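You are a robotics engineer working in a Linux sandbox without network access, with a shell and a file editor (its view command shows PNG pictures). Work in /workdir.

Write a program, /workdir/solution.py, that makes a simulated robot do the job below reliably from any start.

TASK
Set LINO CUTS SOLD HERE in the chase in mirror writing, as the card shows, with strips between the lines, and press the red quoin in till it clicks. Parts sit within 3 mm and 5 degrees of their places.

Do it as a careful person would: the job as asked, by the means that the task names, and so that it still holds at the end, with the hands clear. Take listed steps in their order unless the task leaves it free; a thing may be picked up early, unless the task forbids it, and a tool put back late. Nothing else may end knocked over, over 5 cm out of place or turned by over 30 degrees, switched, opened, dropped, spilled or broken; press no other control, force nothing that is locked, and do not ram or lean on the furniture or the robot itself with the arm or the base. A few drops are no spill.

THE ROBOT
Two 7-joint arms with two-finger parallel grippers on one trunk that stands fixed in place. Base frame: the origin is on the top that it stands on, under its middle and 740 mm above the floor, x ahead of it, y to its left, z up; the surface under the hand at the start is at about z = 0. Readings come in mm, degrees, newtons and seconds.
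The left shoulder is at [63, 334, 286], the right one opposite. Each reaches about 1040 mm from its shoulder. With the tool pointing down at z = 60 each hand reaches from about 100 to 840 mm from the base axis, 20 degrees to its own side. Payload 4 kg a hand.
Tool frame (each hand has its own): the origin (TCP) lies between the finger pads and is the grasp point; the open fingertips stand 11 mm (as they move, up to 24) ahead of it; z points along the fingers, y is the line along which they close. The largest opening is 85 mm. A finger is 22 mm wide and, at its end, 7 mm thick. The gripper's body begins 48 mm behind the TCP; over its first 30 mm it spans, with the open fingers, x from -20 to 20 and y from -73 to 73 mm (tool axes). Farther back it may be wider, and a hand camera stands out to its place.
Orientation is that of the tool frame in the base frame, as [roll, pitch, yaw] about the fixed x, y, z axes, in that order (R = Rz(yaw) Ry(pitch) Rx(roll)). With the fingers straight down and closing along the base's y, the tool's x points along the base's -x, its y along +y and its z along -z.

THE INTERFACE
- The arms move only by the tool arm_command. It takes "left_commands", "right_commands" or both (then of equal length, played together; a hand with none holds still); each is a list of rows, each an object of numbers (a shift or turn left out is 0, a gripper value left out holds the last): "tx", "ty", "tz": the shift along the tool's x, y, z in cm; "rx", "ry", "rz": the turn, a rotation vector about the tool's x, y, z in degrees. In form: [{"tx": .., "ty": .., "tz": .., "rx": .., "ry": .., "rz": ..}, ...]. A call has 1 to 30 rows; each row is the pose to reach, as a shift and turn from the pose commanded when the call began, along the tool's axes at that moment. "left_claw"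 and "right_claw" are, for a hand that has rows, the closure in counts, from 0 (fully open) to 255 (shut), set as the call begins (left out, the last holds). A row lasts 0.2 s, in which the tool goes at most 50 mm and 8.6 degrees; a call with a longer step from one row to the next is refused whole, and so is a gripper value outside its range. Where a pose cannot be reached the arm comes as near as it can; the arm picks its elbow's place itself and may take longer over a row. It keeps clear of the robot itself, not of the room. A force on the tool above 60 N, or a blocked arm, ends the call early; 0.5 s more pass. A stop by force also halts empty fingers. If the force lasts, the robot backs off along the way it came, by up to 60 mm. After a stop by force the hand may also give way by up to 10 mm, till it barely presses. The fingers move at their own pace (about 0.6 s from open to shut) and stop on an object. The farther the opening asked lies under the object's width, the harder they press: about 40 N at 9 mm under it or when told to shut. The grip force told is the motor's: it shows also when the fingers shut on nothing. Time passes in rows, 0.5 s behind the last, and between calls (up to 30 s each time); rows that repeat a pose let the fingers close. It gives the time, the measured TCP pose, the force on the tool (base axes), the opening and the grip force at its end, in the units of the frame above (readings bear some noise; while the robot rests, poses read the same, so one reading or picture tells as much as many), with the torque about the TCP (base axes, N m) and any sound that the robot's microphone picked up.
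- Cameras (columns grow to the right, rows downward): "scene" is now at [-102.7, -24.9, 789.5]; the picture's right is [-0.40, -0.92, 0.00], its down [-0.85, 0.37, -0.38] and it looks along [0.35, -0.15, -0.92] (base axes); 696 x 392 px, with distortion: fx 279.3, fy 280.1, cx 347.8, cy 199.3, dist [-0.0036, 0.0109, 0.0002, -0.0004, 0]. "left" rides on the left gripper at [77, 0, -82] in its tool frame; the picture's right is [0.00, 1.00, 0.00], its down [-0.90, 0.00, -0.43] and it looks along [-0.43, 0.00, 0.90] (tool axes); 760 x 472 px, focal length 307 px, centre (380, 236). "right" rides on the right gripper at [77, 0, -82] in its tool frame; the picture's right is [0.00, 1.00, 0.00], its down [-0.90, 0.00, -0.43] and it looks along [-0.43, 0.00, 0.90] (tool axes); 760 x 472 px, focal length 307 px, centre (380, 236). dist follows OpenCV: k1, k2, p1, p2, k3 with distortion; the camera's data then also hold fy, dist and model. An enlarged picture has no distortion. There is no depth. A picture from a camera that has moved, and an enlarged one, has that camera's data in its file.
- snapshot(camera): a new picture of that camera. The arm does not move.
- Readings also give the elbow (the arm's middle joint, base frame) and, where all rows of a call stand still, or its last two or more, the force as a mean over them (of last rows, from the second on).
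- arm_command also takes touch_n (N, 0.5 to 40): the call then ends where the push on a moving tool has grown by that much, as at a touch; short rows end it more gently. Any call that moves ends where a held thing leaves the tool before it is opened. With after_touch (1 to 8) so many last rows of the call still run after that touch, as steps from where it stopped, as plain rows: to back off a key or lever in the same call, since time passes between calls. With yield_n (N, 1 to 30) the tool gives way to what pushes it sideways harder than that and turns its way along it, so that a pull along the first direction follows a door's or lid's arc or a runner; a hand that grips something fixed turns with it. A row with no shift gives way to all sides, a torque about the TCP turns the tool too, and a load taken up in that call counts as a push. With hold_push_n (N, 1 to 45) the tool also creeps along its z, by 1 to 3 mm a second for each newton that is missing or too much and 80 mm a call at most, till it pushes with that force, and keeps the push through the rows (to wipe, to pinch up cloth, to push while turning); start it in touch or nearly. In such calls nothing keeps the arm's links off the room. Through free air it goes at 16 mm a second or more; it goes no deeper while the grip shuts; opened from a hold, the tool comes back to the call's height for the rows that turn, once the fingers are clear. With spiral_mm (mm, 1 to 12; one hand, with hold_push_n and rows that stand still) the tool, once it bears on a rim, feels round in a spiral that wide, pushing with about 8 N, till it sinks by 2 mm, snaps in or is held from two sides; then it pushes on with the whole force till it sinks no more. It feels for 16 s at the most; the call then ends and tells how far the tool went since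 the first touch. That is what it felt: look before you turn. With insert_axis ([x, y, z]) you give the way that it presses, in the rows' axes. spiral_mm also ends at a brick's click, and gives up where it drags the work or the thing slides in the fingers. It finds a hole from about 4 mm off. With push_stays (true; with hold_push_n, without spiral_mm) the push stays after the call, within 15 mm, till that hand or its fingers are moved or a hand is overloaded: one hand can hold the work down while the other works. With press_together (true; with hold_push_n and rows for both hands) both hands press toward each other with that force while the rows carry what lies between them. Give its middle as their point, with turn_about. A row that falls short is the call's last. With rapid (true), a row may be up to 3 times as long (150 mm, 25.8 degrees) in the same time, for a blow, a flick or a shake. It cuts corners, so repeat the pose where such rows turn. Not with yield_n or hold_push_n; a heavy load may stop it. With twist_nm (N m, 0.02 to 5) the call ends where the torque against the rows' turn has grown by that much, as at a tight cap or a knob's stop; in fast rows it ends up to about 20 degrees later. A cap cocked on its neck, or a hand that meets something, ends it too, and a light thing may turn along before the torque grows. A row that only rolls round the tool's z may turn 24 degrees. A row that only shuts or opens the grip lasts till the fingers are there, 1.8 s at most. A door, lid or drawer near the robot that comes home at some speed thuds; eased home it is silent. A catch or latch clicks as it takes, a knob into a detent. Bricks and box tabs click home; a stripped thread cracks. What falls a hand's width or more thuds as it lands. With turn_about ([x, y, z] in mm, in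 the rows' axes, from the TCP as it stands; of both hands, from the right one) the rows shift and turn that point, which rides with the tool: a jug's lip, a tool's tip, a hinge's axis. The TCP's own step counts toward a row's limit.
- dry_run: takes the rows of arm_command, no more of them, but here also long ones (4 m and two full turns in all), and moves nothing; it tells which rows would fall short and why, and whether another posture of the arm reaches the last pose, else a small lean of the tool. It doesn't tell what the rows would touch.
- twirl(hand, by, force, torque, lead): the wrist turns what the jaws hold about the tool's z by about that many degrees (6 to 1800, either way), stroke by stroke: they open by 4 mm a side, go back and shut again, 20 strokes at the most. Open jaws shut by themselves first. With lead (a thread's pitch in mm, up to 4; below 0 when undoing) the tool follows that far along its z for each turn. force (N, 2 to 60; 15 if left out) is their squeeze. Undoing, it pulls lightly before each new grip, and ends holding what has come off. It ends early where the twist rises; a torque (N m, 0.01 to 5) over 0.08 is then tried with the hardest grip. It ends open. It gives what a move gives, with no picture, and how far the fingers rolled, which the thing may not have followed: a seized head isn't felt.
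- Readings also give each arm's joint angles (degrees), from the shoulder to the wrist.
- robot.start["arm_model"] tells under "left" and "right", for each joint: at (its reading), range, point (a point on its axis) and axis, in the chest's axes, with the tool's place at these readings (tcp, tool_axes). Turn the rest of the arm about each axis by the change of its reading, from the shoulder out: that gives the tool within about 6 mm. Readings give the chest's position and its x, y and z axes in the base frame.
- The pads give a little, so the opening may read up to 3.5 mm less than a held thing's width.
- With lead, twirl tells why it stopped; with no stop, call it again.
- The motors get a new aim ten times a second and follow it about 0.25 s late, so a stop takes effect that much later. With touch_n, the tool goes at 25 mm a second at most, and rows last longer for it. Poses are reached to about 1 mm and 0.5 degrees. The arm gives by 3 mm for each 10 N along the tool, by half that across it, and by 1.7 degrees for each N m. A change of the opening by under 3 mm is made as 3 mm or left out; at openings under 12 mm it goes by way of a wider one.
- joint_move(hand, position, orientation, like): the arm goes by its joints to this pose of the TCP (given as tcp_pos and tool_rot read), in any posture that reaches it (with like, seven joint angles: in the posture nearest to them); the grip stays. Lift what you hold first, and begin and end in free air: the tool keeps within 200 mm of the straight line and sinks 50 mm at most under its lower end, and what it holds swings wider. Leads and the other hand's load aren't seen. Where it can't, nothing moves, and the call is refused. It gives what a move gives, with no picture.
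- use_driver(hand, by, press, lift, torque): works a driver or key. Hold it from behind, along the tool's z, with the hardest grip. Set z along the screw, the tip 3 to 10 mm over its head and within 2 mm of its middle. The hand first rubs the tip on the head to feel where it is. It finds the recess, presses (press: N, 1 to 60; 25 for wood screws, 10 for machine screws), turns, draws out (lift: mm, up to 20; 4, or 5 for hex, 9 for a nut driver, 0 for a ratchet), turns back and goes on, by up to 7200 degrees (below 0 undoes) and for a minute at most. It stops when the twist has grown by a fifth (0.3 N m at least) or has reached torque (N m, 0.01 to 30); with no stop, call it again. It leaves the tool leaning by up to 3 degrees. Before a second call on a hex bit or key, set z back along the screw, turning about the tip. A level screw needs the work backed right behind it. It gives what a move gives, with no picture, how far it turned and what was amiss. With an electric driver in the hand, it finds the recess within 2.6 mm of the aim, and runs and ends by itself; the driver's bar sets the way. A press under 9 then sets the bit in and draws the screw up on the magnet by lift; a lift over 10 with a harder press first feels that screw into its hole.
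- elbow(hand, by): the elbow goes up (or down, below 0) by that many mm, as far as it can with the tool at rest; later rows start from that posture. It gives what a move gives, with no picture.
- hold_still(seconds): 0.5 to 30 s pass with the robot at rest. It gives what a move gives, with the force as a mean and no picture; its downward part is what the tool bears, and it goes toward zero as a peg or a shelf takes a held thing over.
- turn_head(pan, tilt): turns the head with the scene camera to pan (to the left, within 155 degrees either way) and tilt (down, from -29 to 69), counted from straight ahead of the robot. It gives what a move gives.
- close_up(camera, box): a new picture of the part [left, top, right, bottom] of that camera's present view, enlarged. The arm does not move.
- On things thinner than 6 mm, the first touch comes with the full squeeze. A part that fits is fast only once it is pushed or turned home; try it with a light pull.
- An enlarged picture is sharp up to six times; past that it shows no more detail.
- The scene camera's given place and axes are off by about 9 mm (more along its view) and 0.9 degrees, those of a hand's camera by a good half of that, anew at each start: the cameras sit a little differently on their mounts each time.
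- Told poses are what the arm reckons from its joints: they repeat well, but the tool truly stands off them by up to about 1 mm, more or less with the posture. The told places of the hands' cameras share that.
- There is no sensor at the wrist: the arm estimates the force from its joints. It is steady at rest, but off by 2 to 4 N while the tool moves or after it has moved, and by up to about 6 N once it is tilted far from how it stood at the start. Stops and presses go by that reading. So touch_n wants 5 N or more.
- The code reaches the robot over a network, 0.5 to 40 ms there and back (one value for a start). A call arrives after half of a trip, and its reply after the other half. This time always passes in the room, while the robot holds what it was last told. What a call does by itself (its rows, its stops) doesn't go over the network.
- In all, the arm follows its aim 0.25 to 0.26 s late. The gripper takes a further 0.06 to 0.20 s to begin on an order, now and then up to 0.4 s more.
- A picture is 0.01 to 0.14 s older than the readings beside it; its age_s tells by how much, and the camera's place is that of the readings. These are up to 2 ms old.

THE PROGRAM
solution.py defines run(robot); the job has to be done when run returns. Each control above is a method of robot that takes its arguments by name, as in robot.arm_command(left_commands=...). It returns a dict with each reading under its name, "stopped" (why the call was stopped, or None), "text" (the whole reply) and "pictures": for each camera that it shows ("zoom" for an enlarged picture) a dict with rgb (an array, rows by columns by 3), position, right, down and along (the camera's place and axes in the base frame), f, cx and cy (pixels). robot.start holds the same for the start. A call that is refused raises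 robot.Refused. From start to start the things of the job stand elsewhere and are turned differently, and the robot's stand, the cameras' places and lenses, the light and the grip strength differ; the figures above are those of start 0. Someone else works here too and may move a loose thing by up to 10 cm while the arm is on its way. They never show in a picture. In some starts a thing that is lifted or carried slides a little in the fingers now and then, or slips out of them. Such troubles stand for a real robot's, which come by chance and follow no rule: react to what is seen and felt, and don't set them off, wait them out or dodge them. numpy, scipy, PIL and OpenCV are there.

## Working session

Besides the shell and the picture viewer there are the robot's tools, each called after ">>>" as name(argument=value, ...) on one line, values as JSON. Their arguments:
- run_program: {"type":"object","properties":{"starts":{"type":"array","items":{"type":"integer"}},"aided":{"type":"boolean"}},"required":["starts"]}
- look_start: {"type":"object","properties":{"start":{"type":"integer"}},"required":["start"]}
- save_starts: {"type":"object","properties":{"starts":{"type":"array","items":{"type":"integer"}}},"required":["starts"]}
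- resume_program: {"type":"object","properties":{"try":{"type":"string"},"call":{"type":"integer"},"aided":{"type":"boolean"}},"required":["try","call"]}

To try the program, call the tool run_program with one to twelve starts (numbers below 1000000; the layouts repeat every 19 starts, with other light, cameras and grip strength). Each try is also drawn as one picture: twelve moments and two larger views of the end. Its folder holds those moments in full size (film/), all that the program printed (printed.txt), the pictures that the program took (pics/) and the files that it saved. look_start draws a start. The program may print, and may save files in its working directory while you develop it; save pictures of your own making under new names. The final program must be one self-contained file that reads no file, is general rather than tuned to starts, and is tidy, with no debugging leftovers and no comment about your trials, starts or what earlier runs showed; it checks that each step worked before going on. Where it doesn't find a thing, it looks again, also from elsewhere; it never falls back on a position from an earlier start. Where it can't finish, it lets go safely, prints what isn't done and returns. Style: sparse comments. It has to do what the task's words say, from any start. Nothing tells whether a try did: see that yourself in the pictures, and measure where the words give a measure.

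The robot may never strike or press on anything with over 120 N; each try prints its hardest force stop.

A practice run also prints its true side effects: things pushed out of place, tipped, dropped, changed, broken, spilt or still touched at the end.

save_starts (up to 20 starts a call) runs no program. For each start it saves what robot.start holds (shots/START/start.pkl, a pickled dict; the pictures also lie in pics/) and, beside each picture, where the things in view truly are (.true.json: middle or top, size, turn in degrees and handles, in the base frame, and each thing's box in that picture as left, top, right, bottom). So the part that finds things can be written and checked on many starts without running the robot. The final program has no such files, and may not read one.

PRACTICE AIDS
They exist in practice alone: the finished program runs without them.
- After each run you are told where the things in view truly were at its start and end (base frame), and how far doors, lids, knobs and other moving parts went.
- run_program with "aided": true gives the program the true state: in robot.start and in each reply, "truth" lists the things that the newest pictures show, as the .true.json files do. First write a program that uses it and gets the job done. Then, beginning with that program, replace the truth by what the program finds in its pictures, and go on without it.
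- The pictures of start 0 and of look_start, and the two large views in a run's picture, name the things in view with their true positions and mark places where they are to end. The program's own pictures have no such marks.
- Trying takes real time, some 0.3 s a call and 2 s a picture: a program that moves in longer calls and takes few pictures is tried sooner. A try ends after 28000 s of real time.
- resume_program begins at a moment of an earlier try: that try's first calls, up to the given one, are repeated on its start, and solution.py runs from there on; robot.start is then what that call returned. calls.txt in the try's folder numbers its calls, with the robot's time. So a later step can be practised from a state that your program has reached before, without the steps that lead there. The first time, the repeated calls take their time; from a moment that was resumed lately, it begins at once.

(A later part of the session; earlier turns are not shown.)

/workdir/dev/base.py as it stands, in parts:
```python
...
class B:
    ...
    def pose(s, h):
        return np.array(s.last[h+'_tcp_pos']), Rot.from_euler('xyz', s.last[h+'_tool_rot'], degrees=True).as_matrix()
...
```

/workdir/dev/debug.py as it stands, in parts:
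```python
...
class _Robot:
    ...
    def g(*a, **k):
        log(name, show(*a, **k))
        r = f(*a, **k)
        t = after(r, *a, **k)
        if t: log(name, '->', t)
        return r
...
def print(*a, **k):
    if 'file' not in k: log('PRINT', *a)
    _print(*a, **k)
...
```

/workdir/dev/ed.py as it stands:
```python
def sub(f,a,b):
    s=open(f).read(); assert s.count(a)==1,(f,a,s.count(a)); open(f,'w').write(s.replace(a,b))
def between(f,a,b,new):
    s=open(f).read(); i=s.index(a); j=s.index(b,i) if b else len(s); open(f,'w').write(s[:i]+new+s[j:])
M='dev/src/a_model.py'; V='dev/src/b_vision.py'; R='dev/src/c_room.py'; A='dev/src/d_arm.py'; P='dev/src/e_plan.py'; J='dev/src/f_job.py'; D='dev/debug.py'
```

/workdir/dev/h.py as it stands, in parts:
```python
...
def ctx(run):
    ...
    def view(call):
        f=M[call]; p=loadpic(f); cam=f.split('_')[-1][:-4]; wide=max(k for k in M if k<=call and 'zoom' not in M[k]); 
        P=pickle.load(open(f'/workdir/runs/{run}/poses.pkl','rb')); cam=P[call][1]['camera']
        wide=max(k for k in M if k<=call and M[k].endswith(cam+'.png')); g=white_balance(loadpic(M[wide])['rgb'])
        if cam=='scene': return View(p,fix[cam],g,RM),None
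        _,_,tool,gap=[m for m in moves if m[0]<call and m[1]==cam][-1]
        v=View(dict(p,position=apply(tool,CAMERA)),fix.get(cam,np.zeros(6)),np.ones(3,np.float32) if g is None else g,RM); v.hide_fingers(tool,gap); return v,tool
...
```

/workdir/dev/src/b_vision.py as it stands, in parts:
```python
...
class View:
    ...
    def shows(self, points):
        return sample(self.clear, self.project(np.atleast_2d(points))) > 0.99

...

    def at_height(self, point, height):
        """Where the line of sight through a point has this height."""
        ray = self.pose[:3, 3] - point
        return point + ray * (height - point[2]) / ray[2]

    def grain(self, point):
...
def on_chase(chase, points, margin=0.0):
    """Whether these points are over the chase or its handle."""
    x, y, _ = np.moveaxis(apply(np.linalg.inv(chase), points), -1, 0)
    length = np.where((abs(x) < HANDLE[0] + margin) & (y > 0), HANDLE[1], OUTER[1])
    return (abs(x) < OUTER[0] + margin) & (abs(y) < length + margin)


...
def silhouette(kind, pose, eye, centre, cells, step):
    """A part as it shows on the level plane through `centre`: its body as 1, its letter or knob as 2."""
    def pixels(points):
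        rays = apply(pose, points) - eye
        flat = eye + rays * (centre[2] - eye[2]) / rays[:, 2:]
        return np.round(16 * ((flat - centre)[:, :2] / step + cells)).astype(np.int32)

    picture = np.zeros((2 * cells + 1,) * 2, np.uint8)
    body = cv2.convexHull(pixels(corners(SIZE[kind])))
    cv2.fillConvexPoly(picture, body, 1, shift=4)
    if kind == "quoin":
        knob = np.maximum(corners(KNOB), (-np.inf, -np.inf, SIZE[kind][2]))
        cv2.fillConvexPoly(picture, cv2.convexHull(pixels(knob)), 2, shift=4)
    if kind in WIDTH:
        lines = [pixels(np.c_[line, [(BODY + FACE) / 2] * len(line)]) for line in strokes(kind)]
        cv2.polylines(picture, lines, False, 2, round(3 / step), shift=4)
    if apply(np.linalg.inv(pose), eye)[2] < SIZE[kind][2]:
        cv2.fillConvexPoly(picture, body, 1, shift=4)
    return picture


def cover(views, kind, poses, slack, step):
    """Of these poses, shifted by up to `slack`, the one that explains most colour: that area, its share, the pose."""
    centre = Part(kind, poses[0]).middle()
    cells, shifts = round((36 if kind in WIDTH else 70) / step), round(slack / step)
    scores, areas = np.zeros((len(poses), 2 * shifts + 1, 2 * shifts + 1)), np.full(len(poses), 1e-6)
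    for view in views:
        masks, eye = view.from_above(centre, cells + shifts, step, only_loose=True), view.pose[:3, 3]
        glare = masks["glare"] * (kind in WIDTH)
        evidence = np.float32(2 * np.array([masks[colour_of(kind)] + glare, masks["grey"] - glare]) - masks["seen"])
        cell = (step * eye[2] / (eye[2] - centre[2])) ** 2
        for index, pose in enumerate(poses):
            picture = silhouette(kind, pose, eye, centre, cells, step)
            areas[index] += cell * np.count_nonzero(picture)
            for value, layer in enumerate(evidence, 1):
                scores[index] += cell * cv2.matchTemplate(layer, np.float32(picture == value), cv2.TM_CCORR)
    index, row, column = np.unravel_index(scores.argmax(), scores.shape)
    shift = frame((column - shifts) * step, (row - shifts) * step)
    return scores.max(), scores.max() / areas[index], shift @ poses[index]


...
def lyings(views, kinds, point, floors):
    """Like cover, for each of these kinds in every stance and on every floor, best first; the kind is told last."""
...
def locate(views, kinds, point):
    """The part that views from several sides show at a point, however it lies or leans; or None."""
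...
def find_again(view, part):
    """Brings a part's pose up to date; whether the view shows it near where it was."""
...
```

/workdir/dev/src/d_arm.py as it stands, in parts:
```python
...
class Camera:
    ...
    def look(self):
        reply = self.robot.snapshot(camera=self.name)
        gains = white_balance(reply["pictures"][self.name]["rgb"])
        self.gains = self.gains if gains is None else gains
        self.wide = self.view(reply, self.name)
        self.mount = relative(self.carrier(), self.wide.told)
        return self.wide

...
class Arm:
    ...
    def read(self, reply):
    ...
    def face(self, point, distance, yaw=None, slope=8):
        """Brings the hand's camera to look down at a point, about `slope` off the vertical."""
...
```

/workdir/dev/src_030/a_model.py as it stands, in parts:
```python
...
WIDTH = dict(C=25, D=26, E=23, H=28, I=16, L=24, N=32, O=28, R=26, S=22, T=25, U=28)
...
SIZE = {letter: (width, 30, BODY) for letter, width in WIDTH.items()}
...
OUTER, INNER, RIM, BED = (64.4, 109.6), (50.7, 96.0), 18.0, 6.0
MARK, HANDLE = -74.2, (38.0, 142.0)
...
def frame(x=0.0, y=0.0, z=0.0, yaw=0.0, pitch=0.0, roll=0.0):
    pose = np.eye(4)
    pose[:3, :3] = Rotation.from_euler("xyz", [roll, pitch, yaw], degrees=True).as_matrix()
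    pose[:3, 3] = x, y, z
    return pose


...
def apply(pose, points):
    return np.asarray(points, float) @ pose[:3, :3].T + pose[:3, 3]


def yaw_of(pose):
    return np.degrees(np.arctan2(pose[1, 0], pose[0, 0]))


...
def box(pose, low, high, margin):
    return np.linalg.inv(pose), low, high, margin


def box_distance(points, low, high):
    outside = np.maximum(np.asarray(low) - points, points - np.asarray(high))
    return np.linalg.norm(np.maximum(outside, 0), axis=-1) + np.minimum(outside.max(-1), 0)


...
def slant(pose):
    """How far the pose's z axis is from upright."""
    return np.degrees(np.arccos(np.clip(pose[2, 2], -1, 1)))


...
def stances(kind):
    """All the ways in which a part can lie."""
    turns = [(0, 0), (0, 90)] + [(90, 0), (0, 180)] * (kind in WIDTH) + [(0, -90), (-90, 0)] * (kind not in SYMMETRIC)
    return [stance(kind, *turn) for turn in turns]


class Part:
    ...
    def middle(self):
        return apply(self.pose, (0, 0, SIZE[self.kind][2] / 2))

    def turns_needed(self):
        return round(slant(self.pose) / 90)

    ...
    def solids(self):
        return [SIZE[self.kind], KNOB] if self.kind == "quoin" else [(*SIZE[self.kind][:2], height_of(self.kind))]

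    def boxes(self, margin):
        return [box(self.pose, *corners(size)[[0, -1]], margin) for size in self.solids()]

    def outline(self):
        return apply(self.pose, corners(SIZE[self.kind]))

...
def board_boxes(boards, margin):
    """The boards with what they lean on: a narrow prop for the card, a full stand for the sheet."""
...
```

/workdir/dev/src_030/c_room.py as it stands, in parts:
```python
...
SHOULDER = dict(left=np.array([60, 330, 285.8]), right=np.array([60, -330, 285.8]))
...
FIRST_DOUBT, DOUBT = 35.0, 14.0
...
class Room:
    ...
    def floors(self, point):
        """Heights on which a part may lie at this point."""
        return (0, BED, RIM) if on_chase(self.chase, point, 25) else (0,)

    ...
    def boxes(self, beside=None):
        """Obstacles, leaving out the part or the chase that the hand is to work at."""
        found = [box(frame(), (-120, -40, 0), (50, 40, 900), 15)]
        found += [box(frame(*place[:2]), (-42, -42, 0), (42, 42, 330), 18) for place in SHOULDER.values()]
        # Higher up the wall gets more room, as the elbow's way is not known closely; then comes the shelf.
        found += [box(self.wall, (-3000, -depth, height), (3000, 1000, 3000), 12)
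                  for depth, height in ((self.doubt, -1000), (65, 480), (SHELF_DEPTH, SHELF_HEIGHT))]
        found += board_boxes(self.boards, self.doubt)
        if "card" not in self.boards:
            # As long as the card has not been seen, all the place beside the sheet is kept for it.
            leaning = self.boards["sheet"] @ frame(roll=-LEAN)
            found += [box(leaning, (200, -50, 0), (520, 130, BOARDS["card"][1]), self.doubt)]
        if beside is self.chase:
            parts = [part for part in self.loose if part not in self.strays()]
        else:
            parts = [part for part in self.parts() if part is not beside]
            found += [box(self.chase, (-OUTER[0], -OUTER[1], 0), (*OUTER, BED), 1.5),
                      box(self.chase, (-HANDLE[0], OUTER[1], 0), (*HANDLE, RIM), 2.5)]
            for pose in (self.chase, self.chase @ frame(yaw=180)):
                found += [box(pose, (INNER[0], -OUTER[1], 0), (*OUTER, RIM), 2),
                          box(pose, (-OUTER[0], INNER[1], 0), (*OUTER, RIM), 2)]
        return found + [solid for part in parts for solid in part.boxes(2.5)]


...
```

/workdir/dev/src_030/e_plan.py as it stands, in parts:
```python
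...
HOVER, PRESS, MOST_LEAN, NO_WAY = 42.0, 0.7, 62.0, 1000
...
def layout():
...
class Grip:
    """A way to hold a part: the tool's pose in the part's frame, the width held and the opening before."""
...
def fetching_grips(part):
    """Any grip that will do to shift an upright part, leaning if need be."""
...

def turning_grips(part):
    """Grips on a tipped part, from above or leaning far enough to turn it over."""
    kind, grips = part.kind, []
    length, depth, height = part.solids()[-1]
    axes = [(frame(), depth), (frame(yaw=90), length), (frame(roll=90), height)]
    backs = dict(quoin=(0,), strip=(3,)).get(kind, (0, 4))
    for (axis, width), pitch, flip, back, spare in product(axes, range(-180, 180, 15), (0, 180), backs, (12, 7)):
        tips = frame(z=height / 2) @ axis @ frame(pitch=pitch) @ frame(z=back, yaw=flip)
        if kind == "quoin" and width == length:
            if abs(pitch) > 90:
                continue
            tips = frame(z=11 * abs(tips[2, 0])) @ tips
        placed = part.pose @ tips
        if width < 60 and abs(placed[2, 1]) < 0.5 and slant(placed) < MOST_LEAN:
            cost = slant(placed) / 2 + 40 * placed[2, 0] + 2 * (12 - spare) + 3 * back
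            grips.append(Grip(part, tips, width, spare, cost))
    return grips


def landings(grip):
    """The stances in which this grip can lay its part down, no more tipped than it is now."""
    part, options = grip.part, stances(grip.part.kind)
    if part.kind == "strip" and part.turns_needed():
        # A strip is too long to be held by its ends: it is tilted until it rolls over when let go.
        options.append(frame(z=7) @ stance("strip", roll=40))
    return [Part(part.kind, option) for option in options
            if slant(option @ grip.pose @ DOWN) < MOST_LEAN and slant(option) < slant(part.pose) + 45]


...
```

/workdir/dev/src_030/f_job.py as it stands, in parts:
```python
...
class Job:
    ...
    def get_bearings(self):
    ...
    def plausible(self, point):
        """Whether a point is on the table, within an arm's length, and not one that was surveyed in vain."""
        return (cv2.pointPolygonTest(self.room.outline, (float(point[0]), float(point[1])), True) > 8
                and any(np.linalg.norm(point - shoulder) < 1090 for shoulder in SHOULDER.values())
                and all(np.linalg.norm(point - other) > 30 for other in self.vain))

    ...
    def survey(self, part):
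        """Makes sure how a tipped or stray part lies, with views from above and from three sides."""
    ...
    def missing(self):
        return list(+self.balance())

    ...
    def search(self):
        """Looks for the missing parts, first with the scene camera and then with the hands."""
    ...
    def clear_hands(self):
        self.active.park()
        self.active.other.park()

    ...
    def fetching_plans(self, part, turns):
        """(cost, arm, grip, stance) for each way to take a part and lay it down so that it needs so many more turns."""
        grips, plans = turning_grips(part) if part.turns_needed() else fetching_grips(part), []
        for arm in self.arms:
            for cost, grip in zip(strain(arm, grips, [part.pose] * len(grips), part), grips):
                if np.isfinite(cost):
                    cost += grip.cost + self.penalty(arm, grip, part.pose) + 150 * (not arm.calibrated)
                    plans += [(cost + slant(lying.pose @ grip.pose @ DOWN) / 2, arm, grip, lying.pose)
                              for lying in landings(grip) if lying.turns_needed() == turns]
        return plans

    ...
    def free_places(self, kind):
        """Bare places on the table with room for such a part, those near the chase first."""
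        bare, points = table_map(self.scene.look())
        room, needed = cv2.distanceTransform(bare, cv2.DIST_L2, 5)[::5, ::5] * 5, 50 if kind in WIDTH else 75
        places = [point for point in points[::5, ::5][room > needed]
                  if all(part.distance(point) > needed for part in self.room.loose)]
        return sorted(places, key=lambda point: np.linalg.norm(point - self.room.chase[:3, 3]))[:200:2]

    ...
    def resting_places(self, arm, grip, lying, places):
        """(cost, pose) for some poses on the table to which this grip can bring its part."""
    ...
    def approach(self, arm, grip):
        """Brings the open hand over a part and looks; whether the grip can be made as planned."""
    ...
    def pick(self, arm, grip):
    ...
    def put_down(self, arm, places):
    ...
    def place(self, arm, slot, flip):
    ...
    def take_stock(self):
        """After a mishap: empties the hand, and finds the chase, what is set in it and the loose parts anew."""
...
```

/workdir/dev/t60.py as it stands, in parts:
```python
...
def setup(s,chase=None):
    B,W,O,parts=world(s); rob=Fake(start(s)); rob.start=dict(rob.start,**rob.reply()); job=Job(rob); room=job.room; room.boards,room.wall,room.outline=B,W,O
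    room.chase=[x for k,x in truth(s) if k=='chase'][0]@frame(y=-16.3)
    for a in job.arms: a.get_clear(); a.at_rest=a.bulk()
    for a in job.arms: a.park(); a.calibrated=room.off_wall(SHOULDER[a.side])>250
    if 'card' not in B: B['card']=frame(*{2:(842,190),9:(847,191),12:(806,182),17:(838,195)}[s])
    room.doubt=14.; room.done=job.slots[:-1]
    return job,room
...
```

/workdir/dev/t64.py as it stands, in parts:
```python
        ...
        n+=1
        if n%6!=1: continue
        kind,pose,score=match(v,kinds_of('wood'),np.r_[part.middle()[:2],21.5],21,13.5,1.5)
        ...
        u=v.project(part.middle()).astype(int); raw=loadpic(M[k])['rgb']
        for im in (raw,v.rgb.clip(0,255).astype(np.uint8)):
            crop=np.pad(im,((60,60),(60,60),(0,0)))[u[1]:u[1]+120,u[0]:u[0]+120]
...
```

View /workdir/pics/a.png

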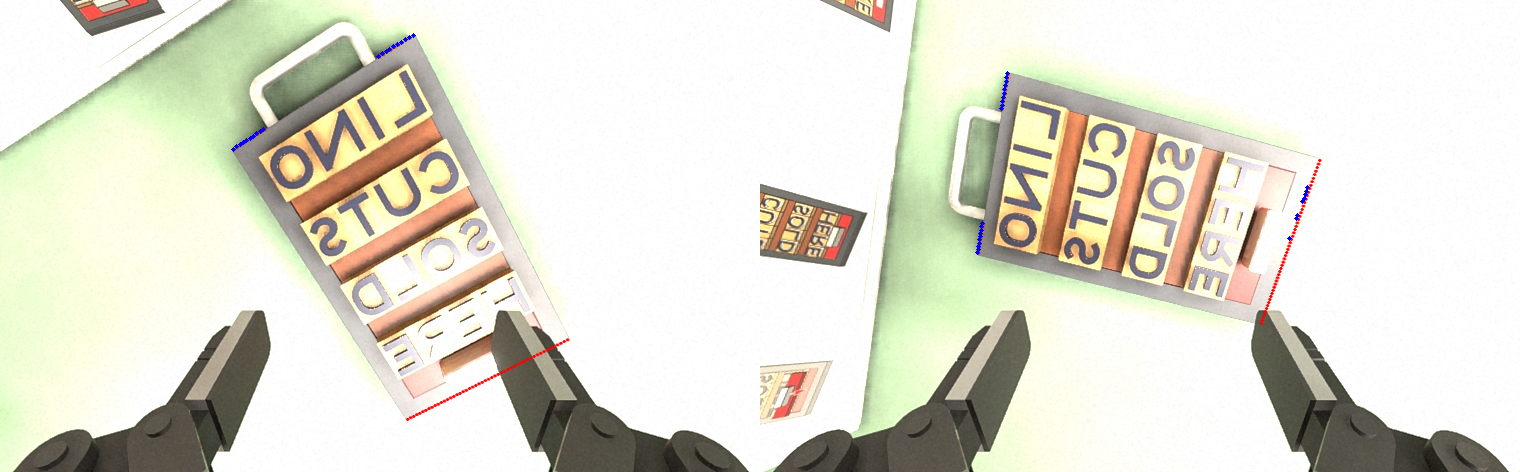

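```bash
cd /workdir && sed -i 's/        if n%6!=1: continue/        if 0: continue/; s/for im in (raw,v.rgb.clip(0,255).astype(np.uint8)):/for im in (raw,):/' dev/t64.py && python3 dev/t64.py 030_start145
```

```text
{'right': array([-0.21, -5.81,  1.89, -0.28, -0.14,  0.08]), 'scene': array([ 0.47, -3.33,  0.54,  0.92,  0.34,  0.08])}
248 right C match C 0.39 [ 3.03 -1.44  0.    0.    0.   -3.8 ] share 0.51 0.5
260 right C match C 0.44 [1.5  0.03 0.   0.   0.   1.2 ] share 0.69 0.75
275 right C match D 0.43 [-0.02  1.5   0.    0.    0.    0.9 ] share 0.65 0.72
285 right C match D 0.44 [0.  0.  0.  0.  0.  0.5] share 0.62 0.66
317 right C match D 0.4 [-1.5  -0.05  0.    0.    0.    7.  ] share 0.47 0.52
329 right C match C 0.4 [1.5  0.05 0.   0.   0.   1.8 ] share 0.49 0.56
503 right U match U 0.41 [ 0.  -0.   0.   0.   0.   4.4] share 0.56 0.54
526 right U match I 0.42 [ 7.55  1.2   0.    0.    0.   -2.3 ] share 0.54 0.49
547 right U match I 0.4 [ 9.08  0.87  0.    0.    0.   -4.  ] share 0.4 0.49
569 right U match I 0.39 [ 8.98 -0.55  0.    0.    0.    1.5 ] share 0.53 0.58
591 right U match I 0.39 [9.08 0.87 0.   0.   0.   1.  ] share 0.47 0.45
621 right U match U 0.42 [0. 0. 0. 0. 0. 1.] share 0.59 0.63
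788 right S match S 0.51 [-1.04  1.08  0.    0.    0.   -1.  ] share 0.67 0.79
945 right L match I 0.52 [ 6.69  0.52 -1.    0.    0.    1.  ] share 0.65 0.7
991 right L match L 0.5 [-2.6 -1.5  0.   0.   0.  -0.1] share 0.65 0.7
1024 right L match L 0.42 [ 0.55  2.05 -1.    0.    0.   -0.  ] share 0.69 0.77
1176 right H match H 0.48 [-1.27  0.8   0.    0.    0.   -2.3 ] share 0.65 0.66
```

View /workdir/pics/a.png

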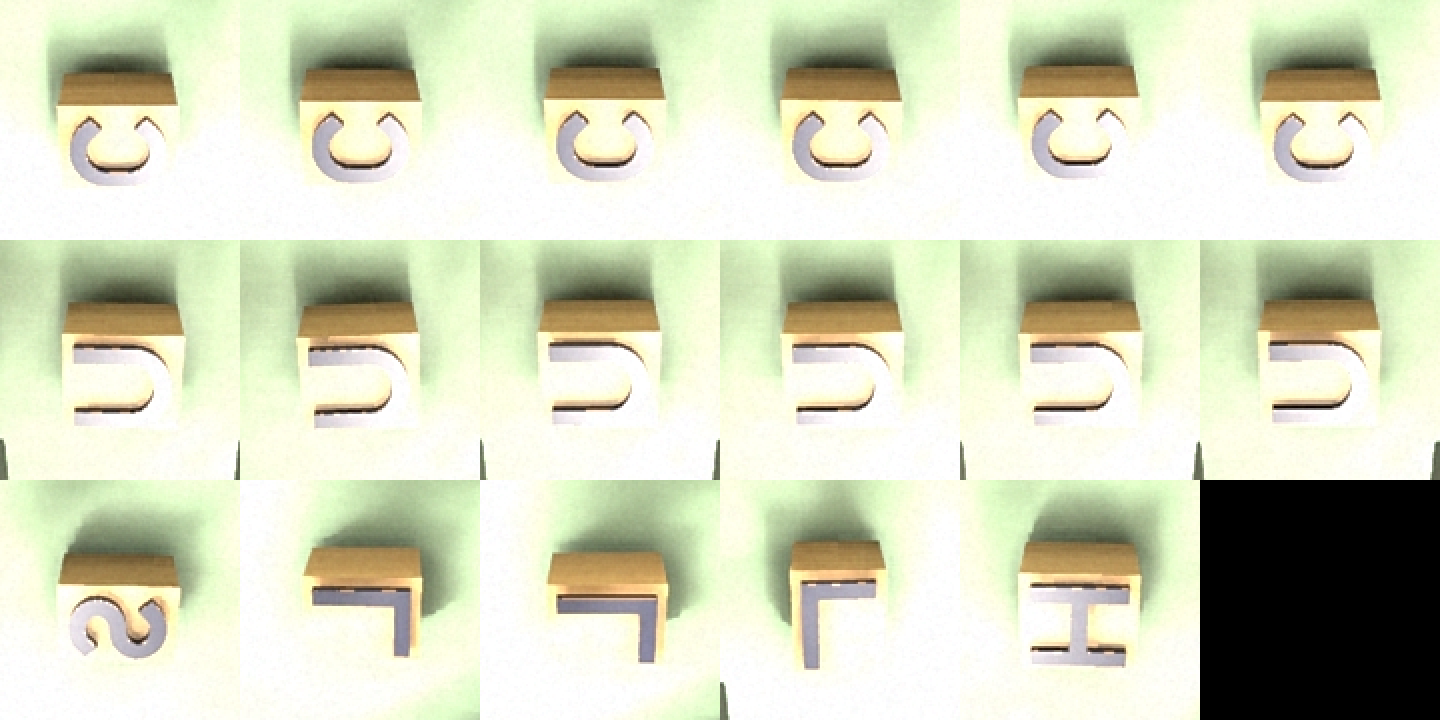

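```bash
cd /workdir && python3 dev/t60.py | head -30; cat > dev/t70.py <<'E'
exec(open('/workdir/dev/t60.py').read().split("\nif __name__")[0])
kind=sys.argv[1]; out=[]
for s in map(int,sys.argv[3:]):
    job,room=setup(s); rng=np.random.default_rng(s); n=0; bad=[]
    if kind!='quoin': room.done=job.slots[:7]
    while n<int(sys.argv[2]):
        p=apply(room.chase,(rng.uniform(-190,190),rng.uniform(-230,120),0)); st=stances(kind); st=st[1+rng.integers(len(st)-1)]
        part=Part(kind,frame(p[0],p[1],0,rng.uniform(0,360))@st)
        if on_chase(room.chase,np.vstack([part.outline(),[part.middle()]]),6).any() or not job.plausible(part.middle()): continue
        if min(box_distance(apply(i,part.outline()),lo,hi).min() for i,lo,hi,m in room.boxes()[:3]+board_boxes(room.boards,0))<15: continue
        n+=1; room.loose=[part]; ok=False
        for room.doubt in (14,5,-4):
            if any(job.fetching_plans(part,t) for t in range(3)): ok=True; break
        room.doubt=14
        if not ok: bad.append((*part.middle()[:2].round().astype(int).tolist(),round(yaw_of(frame(yaw=0)@part.pose))))
    print(s,room.chase[:2,3].round(),round(yaw_of(room.chase)),len(bad),'/',n,bad,flush=True)
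E
time (python3 dev/t70.py quoin 25 0 1 2 3 4 5 6 7 8 > /tmp/o1 & python3 dev/t70.py quoin 25 9 10 11 12 13 14 15 16 17 18 > /tmp/o2; wait); cat /tmp/o1 /tmp/o2
```

```text
[ 283.71 -138.57    0.  ] -88.0
[ 141.09 -120.04   11.  ] [-0.98 -0.17  0.  ]
left 44 68 [ 121. -124.   33.   10.    0.    0.] [(8, -24)]
left 44 58 [ 121. -124.   33.   10.    0.    0.] [(8, -24)]
left 44 68 [ 121. -124.   33. -170.    0.    0.] [(8, -24)]
left 44 58 [ 121. -124.   33. -170.    0.    0.] [(8, -24)]
left 30 54 [ 132. -122.   35.  100.   -0.    0.] [(8, -17)]
left 30 44 [ 132. -122.   35.  100.   -0.    0.] [(8, -17)]
left 30 54 [ 131. -116.   34.  100.  -15.   -3.] [(3, -8), (8, -18)]
left 30 44 [ 131. -116.   34.  100.  -15.   -3.] [(3, -8), (8, -18)]
left 30 54 [ 135. -138.   28.  100.   44.    8.] [(4, -8), (8, -10), (10, -20), (22, -4)]
left 30 44 [ 135. -138.   28.  100.   44.    8.] [(4, -8), (8, -10), (10, -20)]
left 30 54 [ 134. -133.   32.  100.   30.    5.] [(8, -16), (10, -11), (22, 0)]
left 30 44 [ 134. -133.   32.  100.   30.    5.] [(8, -16), (10, -11)]
left 30 54 [ 133. -128.   34.  100.   15.    3.] [(8, -14)]
left 30 44 [ 133. -128.   34.  100.   15.    3.] [(8, -14)]
right 44 68 [ 108. -126.   22. -170.   10.  -59.] [(6, -4)]
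right 44 58 [ 108. -126.   22. -170.   10.  -59.] [(6, -4)]
right 44 68 [ 109. -126.   27.   10.    8.  -44.] [(0, -16)]
right 44 58 [ 109. -126.   27.   10.    8.  -44.] [(0, -16)]
right 44 68 [ 109. -126.   27. -170.    8.  -44.] [(0, -16), (6, -13)]
right 44 58 [ 109. -126.   27. -170.    8.  -44.] [(0, -16), (6, -13)]
right 30 54 [ 132. -122.   35.  100.   -0.    0.] [(0, -23), (3, -17)]
right 30 44 [ 132. -122.   35.  100.   -0.    0.] [(0, -23), (3, -17)]
right 30 54 [ 132. -122.   35.  -80.   -0.    0.] [(0, -23), (3, -17), (8, -12)]
right 30 44 [ 132. -122.   35.  -80.   -0.    0.] [(0, -23), (3, -17), (8, -12)]
right 30 54 [ 131. -116.   34.  100.  -15.   -3.] [(6, -15), (8, -8)]
right 30 44 [ 131. -116.   34.  100.  -15.   -3.] [(6, -15), (8, -8)]
right 30 54 [ 131. -116.   34.  -80.  -15.   -3.] [(8, -18)]
right 30 44 [ 131. -116.   34.  -80.  -15.   -3.] [(8, -18)]
0 [231. -76.] -95 1 / 25 [(154, 16, 10)]
1 [339.  96.] 91 0 / 25 []
2 [507. -13.] -1 0 / 25 []
3 [ 313. -248.] -90 0 / 25 []
4 [ 265. -201.] -84 0 / 25 []
5 [ 310. -311.] -94 1 / 25 [(122, -354, -111)]
6 [310. 123.] -80 0 / 25 []
7 [237.  95.] -78 4 / 25 [(104, 79, 100), (58, 127, -66), (39, 99, -12), (83, -79, -143)]
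8 [ 284. -139.] -88 4 / 25 [(159, -226, 101), (125, -97, -65), (68, -126, -116), (161, -301, -113)]
9 [499.  13.] 10 1 / 25 [(410, 27, 101)]
10 [309.  85.] -95 3 / 25 [(125, -63, -92), (271, -11, 162), (164, 50, 67)]
11 [ 300. -100.] -90 0 / 25 []
12 [501.   3.] 0 1 / 25 [(597, -19, -104)]
13 [ 433. -217.] -42 0 / 25 []
14 [250. 150.] -90 4 / 25 [(85, 57, -63), (152, 333, -77), (47, 251, -4), (55, 148, -113)]
15 [ 324. -153.] -90 3 / 25 [(325, -53, 27), (112, -94, -82), (111, -175, -70)]
16 [305. 140.] -97 1 / 25 [(160, 317, -88)]
17 [500.  -0.] 0 0 / 25 []
18 [287. -51.] -54 6 / 25 [(114, -6, -95), (103, -32, -118), (77, -134, -115), (115, -48, -71), (203, -4, 32), (35, -57, 15)]
real	1m22.325s
user	2m26.668s
sys	0m4.582s
```

```bash
cd /workdir && cat > /tmp/e.py <<'E'
exec(open('dev/ed.py').read())
sub(R,'''        found = [box(frame(), (-120, -40, 0), (50, 40, 900), 15)]
        found += [box(frame(*place[:2]), (-42, -42, 0), (42, 42, 330), 18) for place in SHOULDER.values()]
''','''        margin = np.clip(self.doubt + 1, 2, 15)
        found = [box(frame(), (-120, -40, 0), (50, 40, 900), margin)]
        found += [box(frame(*place[:2]), (-42, -42, 0), (42, 42, 330), margin + 3) for place in SHOULDER.values()]
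''')
E
python3 /tmp/e.py
cat > dev/t71.sh <<'E'
(python3 dev/t70.py $1 25 0 5 7 8 9 10 > /tmp/o1 & python3 dev/t70.py $1 25 12 14 15 16 18 > /tmp/o2; wait); cat /tmp/o1 /tmp/o2
E
time bash dev/t71.sh quoin
cat > /tmp/e.py <<'E'
exec(open('dev/ed.py').read())
between(P,'def turning_grips(','def landings(','''def turning_grips(part, keen):
    """Grips on a tipped part, from above or leaning far enough to turn it over; if keen, awkward ones too."""
    kind, grips = part.kind, []
    length, depth, height = part.solids()[-1]
    middle = frame(z=height / 2)
    axes = [(middle, depth), (middle @ frame(yaw=90), length), (middle @ frame(roll=90), height)]
    if keen and kind not in WIDTH:
        axes += [(frame(x, 0, SIZE[kind][2] / 2, roll=90), SIZE[kind][2]) for x in (-38, 38)]
    backs, rolls = dict(quoin=(0,), strip=(3,)).get(kind, (0, 4)), (0, -12, 12) if keen else (0,)
    for (axis, width), pitch, roll, flip, back in product(axes, range(-180, 180, 15), rolls, (0, 180), backs):
        tips = axis @ frame(pitch=pitch, roll=roll) @ frame(z=back, yaw=flip)
        if kind == "quoin" and width == length:
            if abs(pitch) > 90:
                continue
            tips = frame(z=11 * abs(tips[2, 0])) @ tips
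        placed = part.pose @ tips
        if width < 60 and abs(placed[2, 1]) < 0.5 and slant(placed) < MOST_LEAN:
            cost = slant(placed) / 2 + 40 * placed[2, 0] + 3 * back + 3 * abs(roll)
            grips += [Grip(part, tips, width, spare, cost + 2 * (12 - spare)) for spare in (12, 7)]
    return grips


''')
sub(J,'''        grips, plans = turning_grips(part) if part.turns_needed() else fetching_grips(part), []
''','''        keen, plans = self.room.doubt < DOUBT, []
        grips = turning_grips(part, keen) if part.turns_needed() else fetching_grips(part)
''')
E
python3 /tmp/e.py; time bash dev/t71.sh quoin
```

```text
0 [231. -76.] -95 1 / 25 [(154, 16, 10)]
5 [ 310. -311.] -94 1 / 25 [(122, -354, -111)]
7 [237.  95.] -78 3 / 25 [(104, 79, 100), (58, 127, -66), (39, 99, -12)]
8 [ 284. -139.] -88 1 / 25 [(68, -126, -116)]
9 [499.  13.] 10 1 / 25 [(410, 27, 101)]
10 [309.  85.] -95 2 / 25 [(271, -11, 162), (164, 50, 67)]
12 [501.   3.] 0 1 / 25 [(597, -19, -104)]
14 [250. 150.] -90 4 / 25 [(85, 57, -63), (152, 333, -77), (47, 251, -4), (55, 148, -113)]
15 [ 324. -153.] -90 3 / 25 [(325, -53, 27), (112, -94, -82), (111, -175, -70)]
16 [305. 140.] -97 1 / 25 [(160, 317, -88)]
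18 [287. -51.] -54 3 / 25 [(114, -6, -95), (203, -4, 32), (35, -57, 15)]
0 [231. -76.] -95 0 / 25 []
5 [ 310. -311.] -94 0 / 25 []
7 [237.  95.] -78 0 / 25 []
8 [ 284. -139.] -88 0 / 25 []
9 [499.  13.] 10 1 / 25 [(410, 27, 101)]
10 [309.  85.] -95 0 / 25 []
12 [501.   3.] 0 0 / 25 []
14 [250. 150.] -90 0 / 25 []
15 [ 324. -153.] -90 0 / 25 []
16 [305. 140.] -97 0 / 25 []
18 [287. -51.] -54 0 / 25 []
real	0m50.960s
user	1m33.385s
sys	0m2.797s

real	1m2.207s
user	1m50.520s
sys	0m2.621s
```

```bash
cd /workdir && grep -n "quoin" runs/030_start141/log.txt | grep -v "SET \|HELD" | cut -c1-200 | tail -40; grep -n "Trying\|survey" runs/030_start141/log.txt | cut -c1-160 | tail
```

```text
782:[732 1101s] PRINT Trying again: the quoin slipped out of the fingers.
789:[738 1112s] identify_stray quoin [ 147.  -144.5   12. ]
790:[738 1113s] identify_stray -> quoin [ 205.  -139.3   11.   -88. ] slant 90.0
791:[738 1113s] identify_stray quoin [ 141.  -102.5   12. ]
792:[738 1113s] look_around -> 1 quoin(205,-139,-88,z11,s90) unclear [[141.0, -102.0]]
801:[743 1120s] identify_stray quoin [ 141.  -126.5   12. ]
802:[743 1121s] identify_stray -> quoin [ 146.8 -118.9   11.   -80. ] slant 90.0
803:[743 1121s] look_around -> 1 quoin(147,-119,-80,z11,s90) unclear [[189.0, -144.0]]
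805:[743 1121s] survey quoin [ 140.86 -119.94   11.  ] slant 90
813:[754 1140s] survey -> quoin [ 141.32 -119.54   11.  ] slant 90 z [-0.98 -0.17  0.  ]
814:[754 1140s] fetch quoin
820:[760 1151s] fetch quoin
821:[761 1151s] fetch quoin
822:[762 1152s] fetch quoin
823:[763 1153s] fetch quoin
824:[764 1154s] search ['quoin']
826:[766 1157s] identify_stray quoin [ 147.  -144.5   12. ]
827:[766 1158s] identify_stray -> quoin [ 204.  -139.3   11.   -88. ] slant 90.0
828:[766 1158s] identify_stray quoin [ 141.  -102.5   12. ]
829:[766 1158s] look_around -> 1 quoin(204,-139,-88,z11,s90) unclear [[141.0, -102.0]]
830:[766 1158s] survey quoin [ 198.  -139.5   11. ] slant 90
841:[780 1205s] survey -> quoin [ 199.84 -140.42   10.25] slant 118 z [-0.88 -0.01 -0.47]
842:[780 1205s] fetch quoin
847:[785 1221s] fetch quoin
848:[786 1222s] fetch quoin
849:[787 1223s] fetch quoin
850:[788 1223s] fetch quoin
851:[789 1224s] search ['quoin']
853:[791 1228s] identify_stray quoin [ 147.  -144.5   12. ]
854:[791 1228s] identify_stray -> quoin [ 204.  -138.3   11.   -88. ] slant 90.0
855:[791 1228s] identify_stray quoin [ 141.  -102.5   12. ]
856:[791 1228s] look_around -> 1 quoin(204,-138,-88,z11,s90) unclear [[141.0, -102.0]]
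857:[791 1228s] survey quoin [ 198.  -138.5   11. ] slant 90
867:[804 1275s] survey -> quoin [ 199.08 -140.21   11.  ] slant 90 z [-1.   -0.03  0.  ]
868:[804 1275s] fetch quoin
872:[808 1290s] fetch quoin
873:[809 1291s] fetch quoin
874:[810 1292s] fetch quoin
875:[811 1293s] fetch quoin
877:[812 1293s] PRINT Not done: no hand can get at the quoin. Not in place: quoin.
82:[90 164s] PRINT Trying again: the L slipped out of the fingers.
716:[669 1018s] survey quoin [ 411.46 -504.42   11.  ] slant 90
727:[683 1043s] survey -> quoin [ 412.   -501.33   11.  ] slant 90 z [-0.93 -0.37  0.  ]
782:[732 1101s] PRINT Trying again: the quoin slipped out of the fingers.
805:[743 1121s] survey quoin [ 140.86 -119.94   11.  ] slant 90
813:[754 1140s] survey -> quoin [ 141.32 -119.54   11.  ] slant 90 z [-0.98 -0.17  0.  ]
830:[766 1158s] survey quoin [ 198.  -139.5   11. ] slant 90
841:[780 1205s] survey -> quoin [ 199.84 -140.42   10.25] slant 118 z [-0.88 -0.01 -0.47]
857:[791 1228s] survey quoin [ 198.  -138.5   11. ] slant 90
867:[804 1275s] survey -> quoin [ 199.08 -140.21   11.  ] slant 90 z [-1.   -0.03  0.  ]
```

```bash
cd /workdir && cat > /tmp/e.py <<'E'
exec(open('dev/ed.py').read())
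sub(V,'''        """Where the line of sight through a point has this height."""
        ray = self.pose[:3, 3] - point
        return point + ray * (height - point[2]) / ray[2]
''','''        """Where the lines of sight through these points have this height."""
        rays = self.pose[:3, 3] - points
        return points + rays * (height - points[..., 2:]) / rays[..., 2:]
''')
sub(V,'def at_height(self, point, height)','def at_height(self, points, height)')
sub(V,'''        cell = (step * eye[2] / (eye[2] - centre[2])) ** 2
''','''        if kind == "quoin":
            # Red counts for less where the chase's own mark shows.
            bed = apply(np.linalg.inv(view.room.chase), view.at_height(masks["points"], BED))
            evidence[0, box_distance(bed, (-INNER[0], -INNER[1], 0), (INNER[0], MARK, RIM)) < 2] *= 0.5
        cell = (step * eye[2] / (eye[2] - centre[2])) ** 2
''')
E
python3 /tmp/e.py
cat > dev/t72.py <<'E'
exec(open('/workdir/dev/h.py').read())
c=ctx('030_start141'); room=c['room']; room.done=layout()[:-1]; M=c['M']
print([ (k,M[k].split('_')[-1]) for k in M if 730<k<782])
def show(r): return [(round(a),round(s,2),Part(k,p).middle().round().tolist(),round(slant(p))) for a,s,p,k in r[:3]]
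for k in (738,766):
    v,_=c['view'](k)
    for pt in ((147,-144.5,12),(141,-102.5,12),(198,-139,12)):
        pt=np.array(pt,float); print(k,pt,show(lyings([v],('quoin',),pt,room.floors(pt))))
vs=[c['view'](k)[0] for k in M if 766<k<=780 and 'zoom' not in M[k]]
for pt in ((198,-139.5,11),(141,-120,11)):
    pt=np.array(pt,float); print(len(vs),show(lyings(vs,('quoin',),pt,room.floors(pt)))); p=locate(vs,['quoin'],pt); print(p and (p.middle(),slant(p.pose)))
E
python3 dev/t72.py; grep -n "identify(\|cover(\|lyings(\|cover_near(" dev/src/*.py | cut -c1-150
```

```text
[(736, 'scene.png'), (737, 'scene.png'), (738, 'zoom.png'), (741, 'left.png'), (742, 'left.png'), (743, 'zoom.png'), (745, 'left.png'), (747, 'left.png'), (749, 'left.png'), (754, 'left.png'), (760, 'scene.png'), (761, 'scene.png'), (762, 'scene.png'), (763, 'scene.png'), (764, 'scene.png'), (765, 'scene.png'), (766, 'zoom.png'), (772, 'left.png'), (774, 'left.png'), (776, 'left.png'), (780, 'left.png')]
738 [ 147.  -144.5   12. ] [(1622, np.float64(0.58), [141.0, -120.0, 11.0], 90), (-5, np.float64(-0.0), [172.0, -150.0, 6.0], 0)]
738 [ 141.  -102.5   12. ] [(1622, np.float64(0.58), [141.0, -120.0, 11.0], 90), (-5, np.float64(-0.0), [172.0, -150.0, 6.0], 0)]
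738 [ 198. -139.   12.] [(1337, np.float64(0.45), [198.0, -139.0, 11.0], 90), (1328, np.float64(0.44), [196.0, -138.0, 17.0], 90), (1282, np.float64(0.41), [192.0, -136.0, 29.0], 90)]
766 [ 147.  -144.5   12. ] [(1612, np.float64(0.58), [141.0, -120.0, 11.0], 90), (-10, np.float64(-0.0), [172.0, -152.0, 6.0], 0)]
766 [ 141.  -102.5   12. ] [(1612, np.float64(0.58), [141.0, -120.0, 11.0], 90), (-10, np.float64(-0.0), [172.0, -152.0, 6.0], 0)]
766 [ 198. -139.   12.] [(1336, np.float64(0.45), [198.0, -139.0, 11.0], 90), (1328, np.float64(0.44), [196.0, -138.0, 17.0], 90), (1280, np.float64(0.41), [192.0, -136.0, 29.0], 90)]
4 [(5228, np.float64(0.42), [199.0, -140.0, 11.0], 90), (4408, np.float64(0.32), [200.0, -140.0, 17.0], 90), (1259, np.float64(0.09), [240.0, -101.0, 12.0], 0)]
(array([ 198.98, -140.49,    9.25]), np.float64(111.06291202531288))
4 [(9770, np.float64(0.7), [141.0, -121.0, 11.0], 90), (2473, np.float64(0.18), [134.0, -120.0, 6.0], 0)]
(array([ 141.14, -120.53,   11.  ]), np.float64(89.99999999999999))
dev/src/b_vision.py:233:def identify(view, kinds, point, floor=0):
dev/src/b_vision.py:236:        _, share, pose, kind = lyings([view], kinds, point, (floor,))[0]
dev/src/b_vision.py:278:def cover(views, kind, poses, slack, step):
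dev/src/b_vision.py:302:def cover_near(views, part, slack, changes=None):
dev/src/b_vision.py:306:    return cover(views, part.kind, [pivot @ change @ relative(pivot, part.pose) for change in changes], slack, 1.0)
dev/src/b_vision.py:309:def lyings(views, kinds, point, floors):
dev/src/b_vision.py:316:            rough = cover(views, kind, poses, 18 if kind in WIDTH else 48, 2.0)[2]
dev/src/b_vision.py:317:            results.append((*cover_near(views, Part(kind, rough), 4), kind))
dev/src/b_vision.py:324:    results = lyings(views, kinds, point, floors)[:4]
dev/src/b_vision.py:328:            area, share, pose = cover_near(views, Part(kind, pose), 4, changes)
dev/src/b_vision.py:338:        _, share, pose = cover_near([view], part, 14)
dev/src/b_vision.py:342:        seen = identify(view, kinds_of(colour_of(part.kind)), part.middle())
dev/src/b_vision.py:344:        seen = identify(view, (part.kind,), part.middle(), BED)
dev/src/f_job.py:125:        part = identify(view, kinds, point, BED) if on_chase(room.chase, point) else None
dev/src/f_job.py:128:        _, share, pose, kind = lyings([view], kinds, point, room.floors(point))[0]
dev/src/f_job.py:160:            part = None if on_chase(room.chase, point) else identify(close, kinds_of(name), point)
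```

```bash
cd /workdir && cat dev/build.py; cat dev/drops.py; tail -30 dev/debug.py; awk 'length>120' dev/src/*.py
```

```text
import glob,sys
s=''.join(open(f).read() for f in sorted(glob.glob('/workdir/dev/src/*.py')))
for extra in sys.argv[1:]: s+='\n\n'+open('/workdir/dev/'+extra+'.py').read()
compile(s,'solution.py','exec'); open('/workdir/solution.py','w').write(s); print(len(s.splitlines()),'lines')
_ARM = {}
_place = Job.place; _travel = Arm.travel
def _drop_place(self, arm, slot, flip):
    if 'rng' not in _ARM:
        _ARM['rng'] = np.random.default_rng(int(self.robot.start['pictures']['scene']['rgb'].astype(int).sum()) % 100000)
        _ARM['slots'] = set(_ARM['rng'].choice(20, 4, replace=False).tolist())
    index = self.slots.index(slot)
    _ARM['on'] = index in _ARM['slots']; _ARM['slots'].discard(index)
    return _place(self, arm, slot, flip)
def _drop_travel(self, goal, opening=None):
    if not (self.held and _ARM.pop('on', False)): return _travel(self, goal, opening)
    stops = self.route(goal, opening, self.room.shunned()) or self.route(goal, opening)
    poses = np.vstack([between(a, b, 8) for a, b in zip(stops, stops[1:])] + [[goal]])
    left = np.cumsum(np.linalg.norm(np.diff(poses[::-1, :3, 3], axis=0), axis=1))[::-1]
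    d = _ARM['rng'].uniform(5, 90); cut = int(np.argmax(left < d))
    _travel(self, poses[cut], opening)
    kind = self.held.kind; where = relative(self.room.chase, self.tool @ self.held.pose)
    rest = list(poses[cut::3])[:6] + [goal]; rest = self.line([rest[-2]], 30)
    self.follow(rest, self.width + 8); self.held = None
    self.follow([self.aim] * 3, max(self.width - 12, 0))
    log('DROP', kind, round(d), _p(where))
    _ARM['report'] = kind
    raise Trouble(f'(injected) {kind} dropped')
Job.place = _drop_place; Arm.travel = _drop_travel
_stock = Job.take_stock
def _stock2(self):
    _stock(self)
    if self.robot.truth and _ARM.get('report'):
        kind = _ARM.pop('report')
        for t in self.robot.truth:
            n = t['name'].split()
            if (n[1].upper() == kind or n[1] == kind): log('TRUTH', t['name'], t['centre'], t.get('yaw'), relative(self.room.chase, frame(*t['centre']))[:3, 3].round())
Job.take_stock = _stock2
_trace(Job, 'put_down', after=lambda r, j, a, p: f'{_p(j.room.loose[-1].pose)} slant {slant(j.room.loose[-1].pose):.0f}')
_trace(Job, 'take_stock', after=lambda r, j: f'done {len(j.room.done)}')
_trace(Job, 'identify_stray', lambda j, v, n, p: f'{n} {p}', lambda r, *a: r and f'{r.kind} {_p(r.pose)} slant {slant(r.pose):.1f}')
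_trace(Job, 'place', lambda j, a, s, *r: s.kind)
_trace(Job, 'empty_hand')
_fit = View.fit; _SH = []; _FITS = []; _sits = sits_at
def sits_at(view, kind, place):
    _FITS.clear(); r = _sits(view, kind, place); p, s = max(_FITS, key=lambda f: f[1], default=(place, 0)); log('  SET', kind, untwist(relative(place, p))[[0, 1, 5]], round(s, 2), '' if r else 'NO'); return r
def _logged_fit(self, edges, pose, reaches, freedom=LEVEL):
    r = _fit(self, edges, pose, reaches, freedom); _SH.append(float(r[1]))
    who = traceback.extract_stack(limit=2)[0].name
    if who == 'sits_at' or traceback.extract_stack(limit=3)[0].name == 'sits_at': _FITS.append(r)
    if who in ('see_chase',) and reaches[0] <= 2 and r[1] < 0.68: log('  fit', who, reaches, untwist(relative(pose, r[0])), round(r[1], 2))
    return r
View.fit = _logged_fit
_held = Arm.see_held
def _seen(self):
    before = self.held.pose.copy(); first = self.seen is None
    try: _held(self)
    finally: log('  HELD', 'first' if first else 'later', self.held.kind, untwist(relative(before, self.held.pose)), [round(x, 2) for x in _SH[-(1 if first else 8):]])
Arm.see_held = _seen
_print = print
def print(*a, **k):
    if 'file' not in k: log('PRINT', *a)
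    _print(*a, **k)
_run = run
def run(robot):
    try: _run(_Robot(robot))
    finally: pickle.dump(_POSES, open('poses.pkl', 'wb'))
    _print(f'calls {_N[0]}, {time.time()-_T0:.0f} s')
```

```bash
cd /workdir && cat > dev/keen.py <<'E'
_tg = turning_grips; _MODE = [None]
def turning_grips(part, keen):
    grips = _tg(part, True); plain = _tg(part, False)
    def rolled(g): return min(abs(g.pose[:3, 1])) > 0 or sorted(abs(g.pose[:3, 1]))[1] > 0.1
    if _MODE[0] == 'end': return [g for g in grips if g.width == 12 and not rolled(g)]
    if _MODE[0] == 'endroll': return [g for g in grips if g.width == 12 and rolled(g)]
    if _MODE[0] == 'heightroll': return [g for g in grips if g.width == 30 and rolled(g)]
    if _MODE[0] == 'knobroll': return [g for g in grips if g.width == 44 and rolled(g)]
    return plain
def _work(self):
    self.get_bearings(); self.room.doubt = DOUBT; self.search()
    for mode in ('end', 'endroll', 'heightroll', 'knobroll', 'look'):
        for attempt in range(4):
            try:
                if self.missing(): self.search()
                part = next(p for p in self.room.loose if p.kind == 'quoin')
                if not part.sure: self.survey(part); continue
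                print(mode, 'quoin at', part.middle().round(), round(yaw_of(part.pose)), round(slant(part.pose)))
                if mode == 'look' or not part.turns_needed():
                    arm = self.face(part.middle(), 190); ok = find_again(arm.camera.look(), part)
                    print('  seen', ok, part.middle().round(), round(yaw_of(part.pose)), round(slant(part.pose))); return
                self.clear_hands(); places = self.free_places('quoin')
                _MODE[0] = mode; plans = self.fetching_plans(part, 0 if mode == 'knobroll' else 1); _MODE[0] = None
                for _, arm, grip, lying in sorted(plans, key=lambda plan: plan[0])[:12]:
                    found = [(c, p) for c, p in self.resting_places(arm, grip, lying, places) if c < NO_WAY]
                    if found: break
                else: print('  no plan'); break
                if self.approach(arm, grip):
                    self.pick(arm, grip); print('  gap', arm.gap, grip.width); self.put_down(arm, found)
                    p = self.room.loose[-1]; print('  put', p.middle().round(), round(yaw_of(p.pose)), round(slant(p.pose))); break
            except Trouble as t:
                print('  trouble', t); self.take_stock()
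Job.work = _work
E
python3 dev/build.py debug keen
```

```text
2055 lines
```

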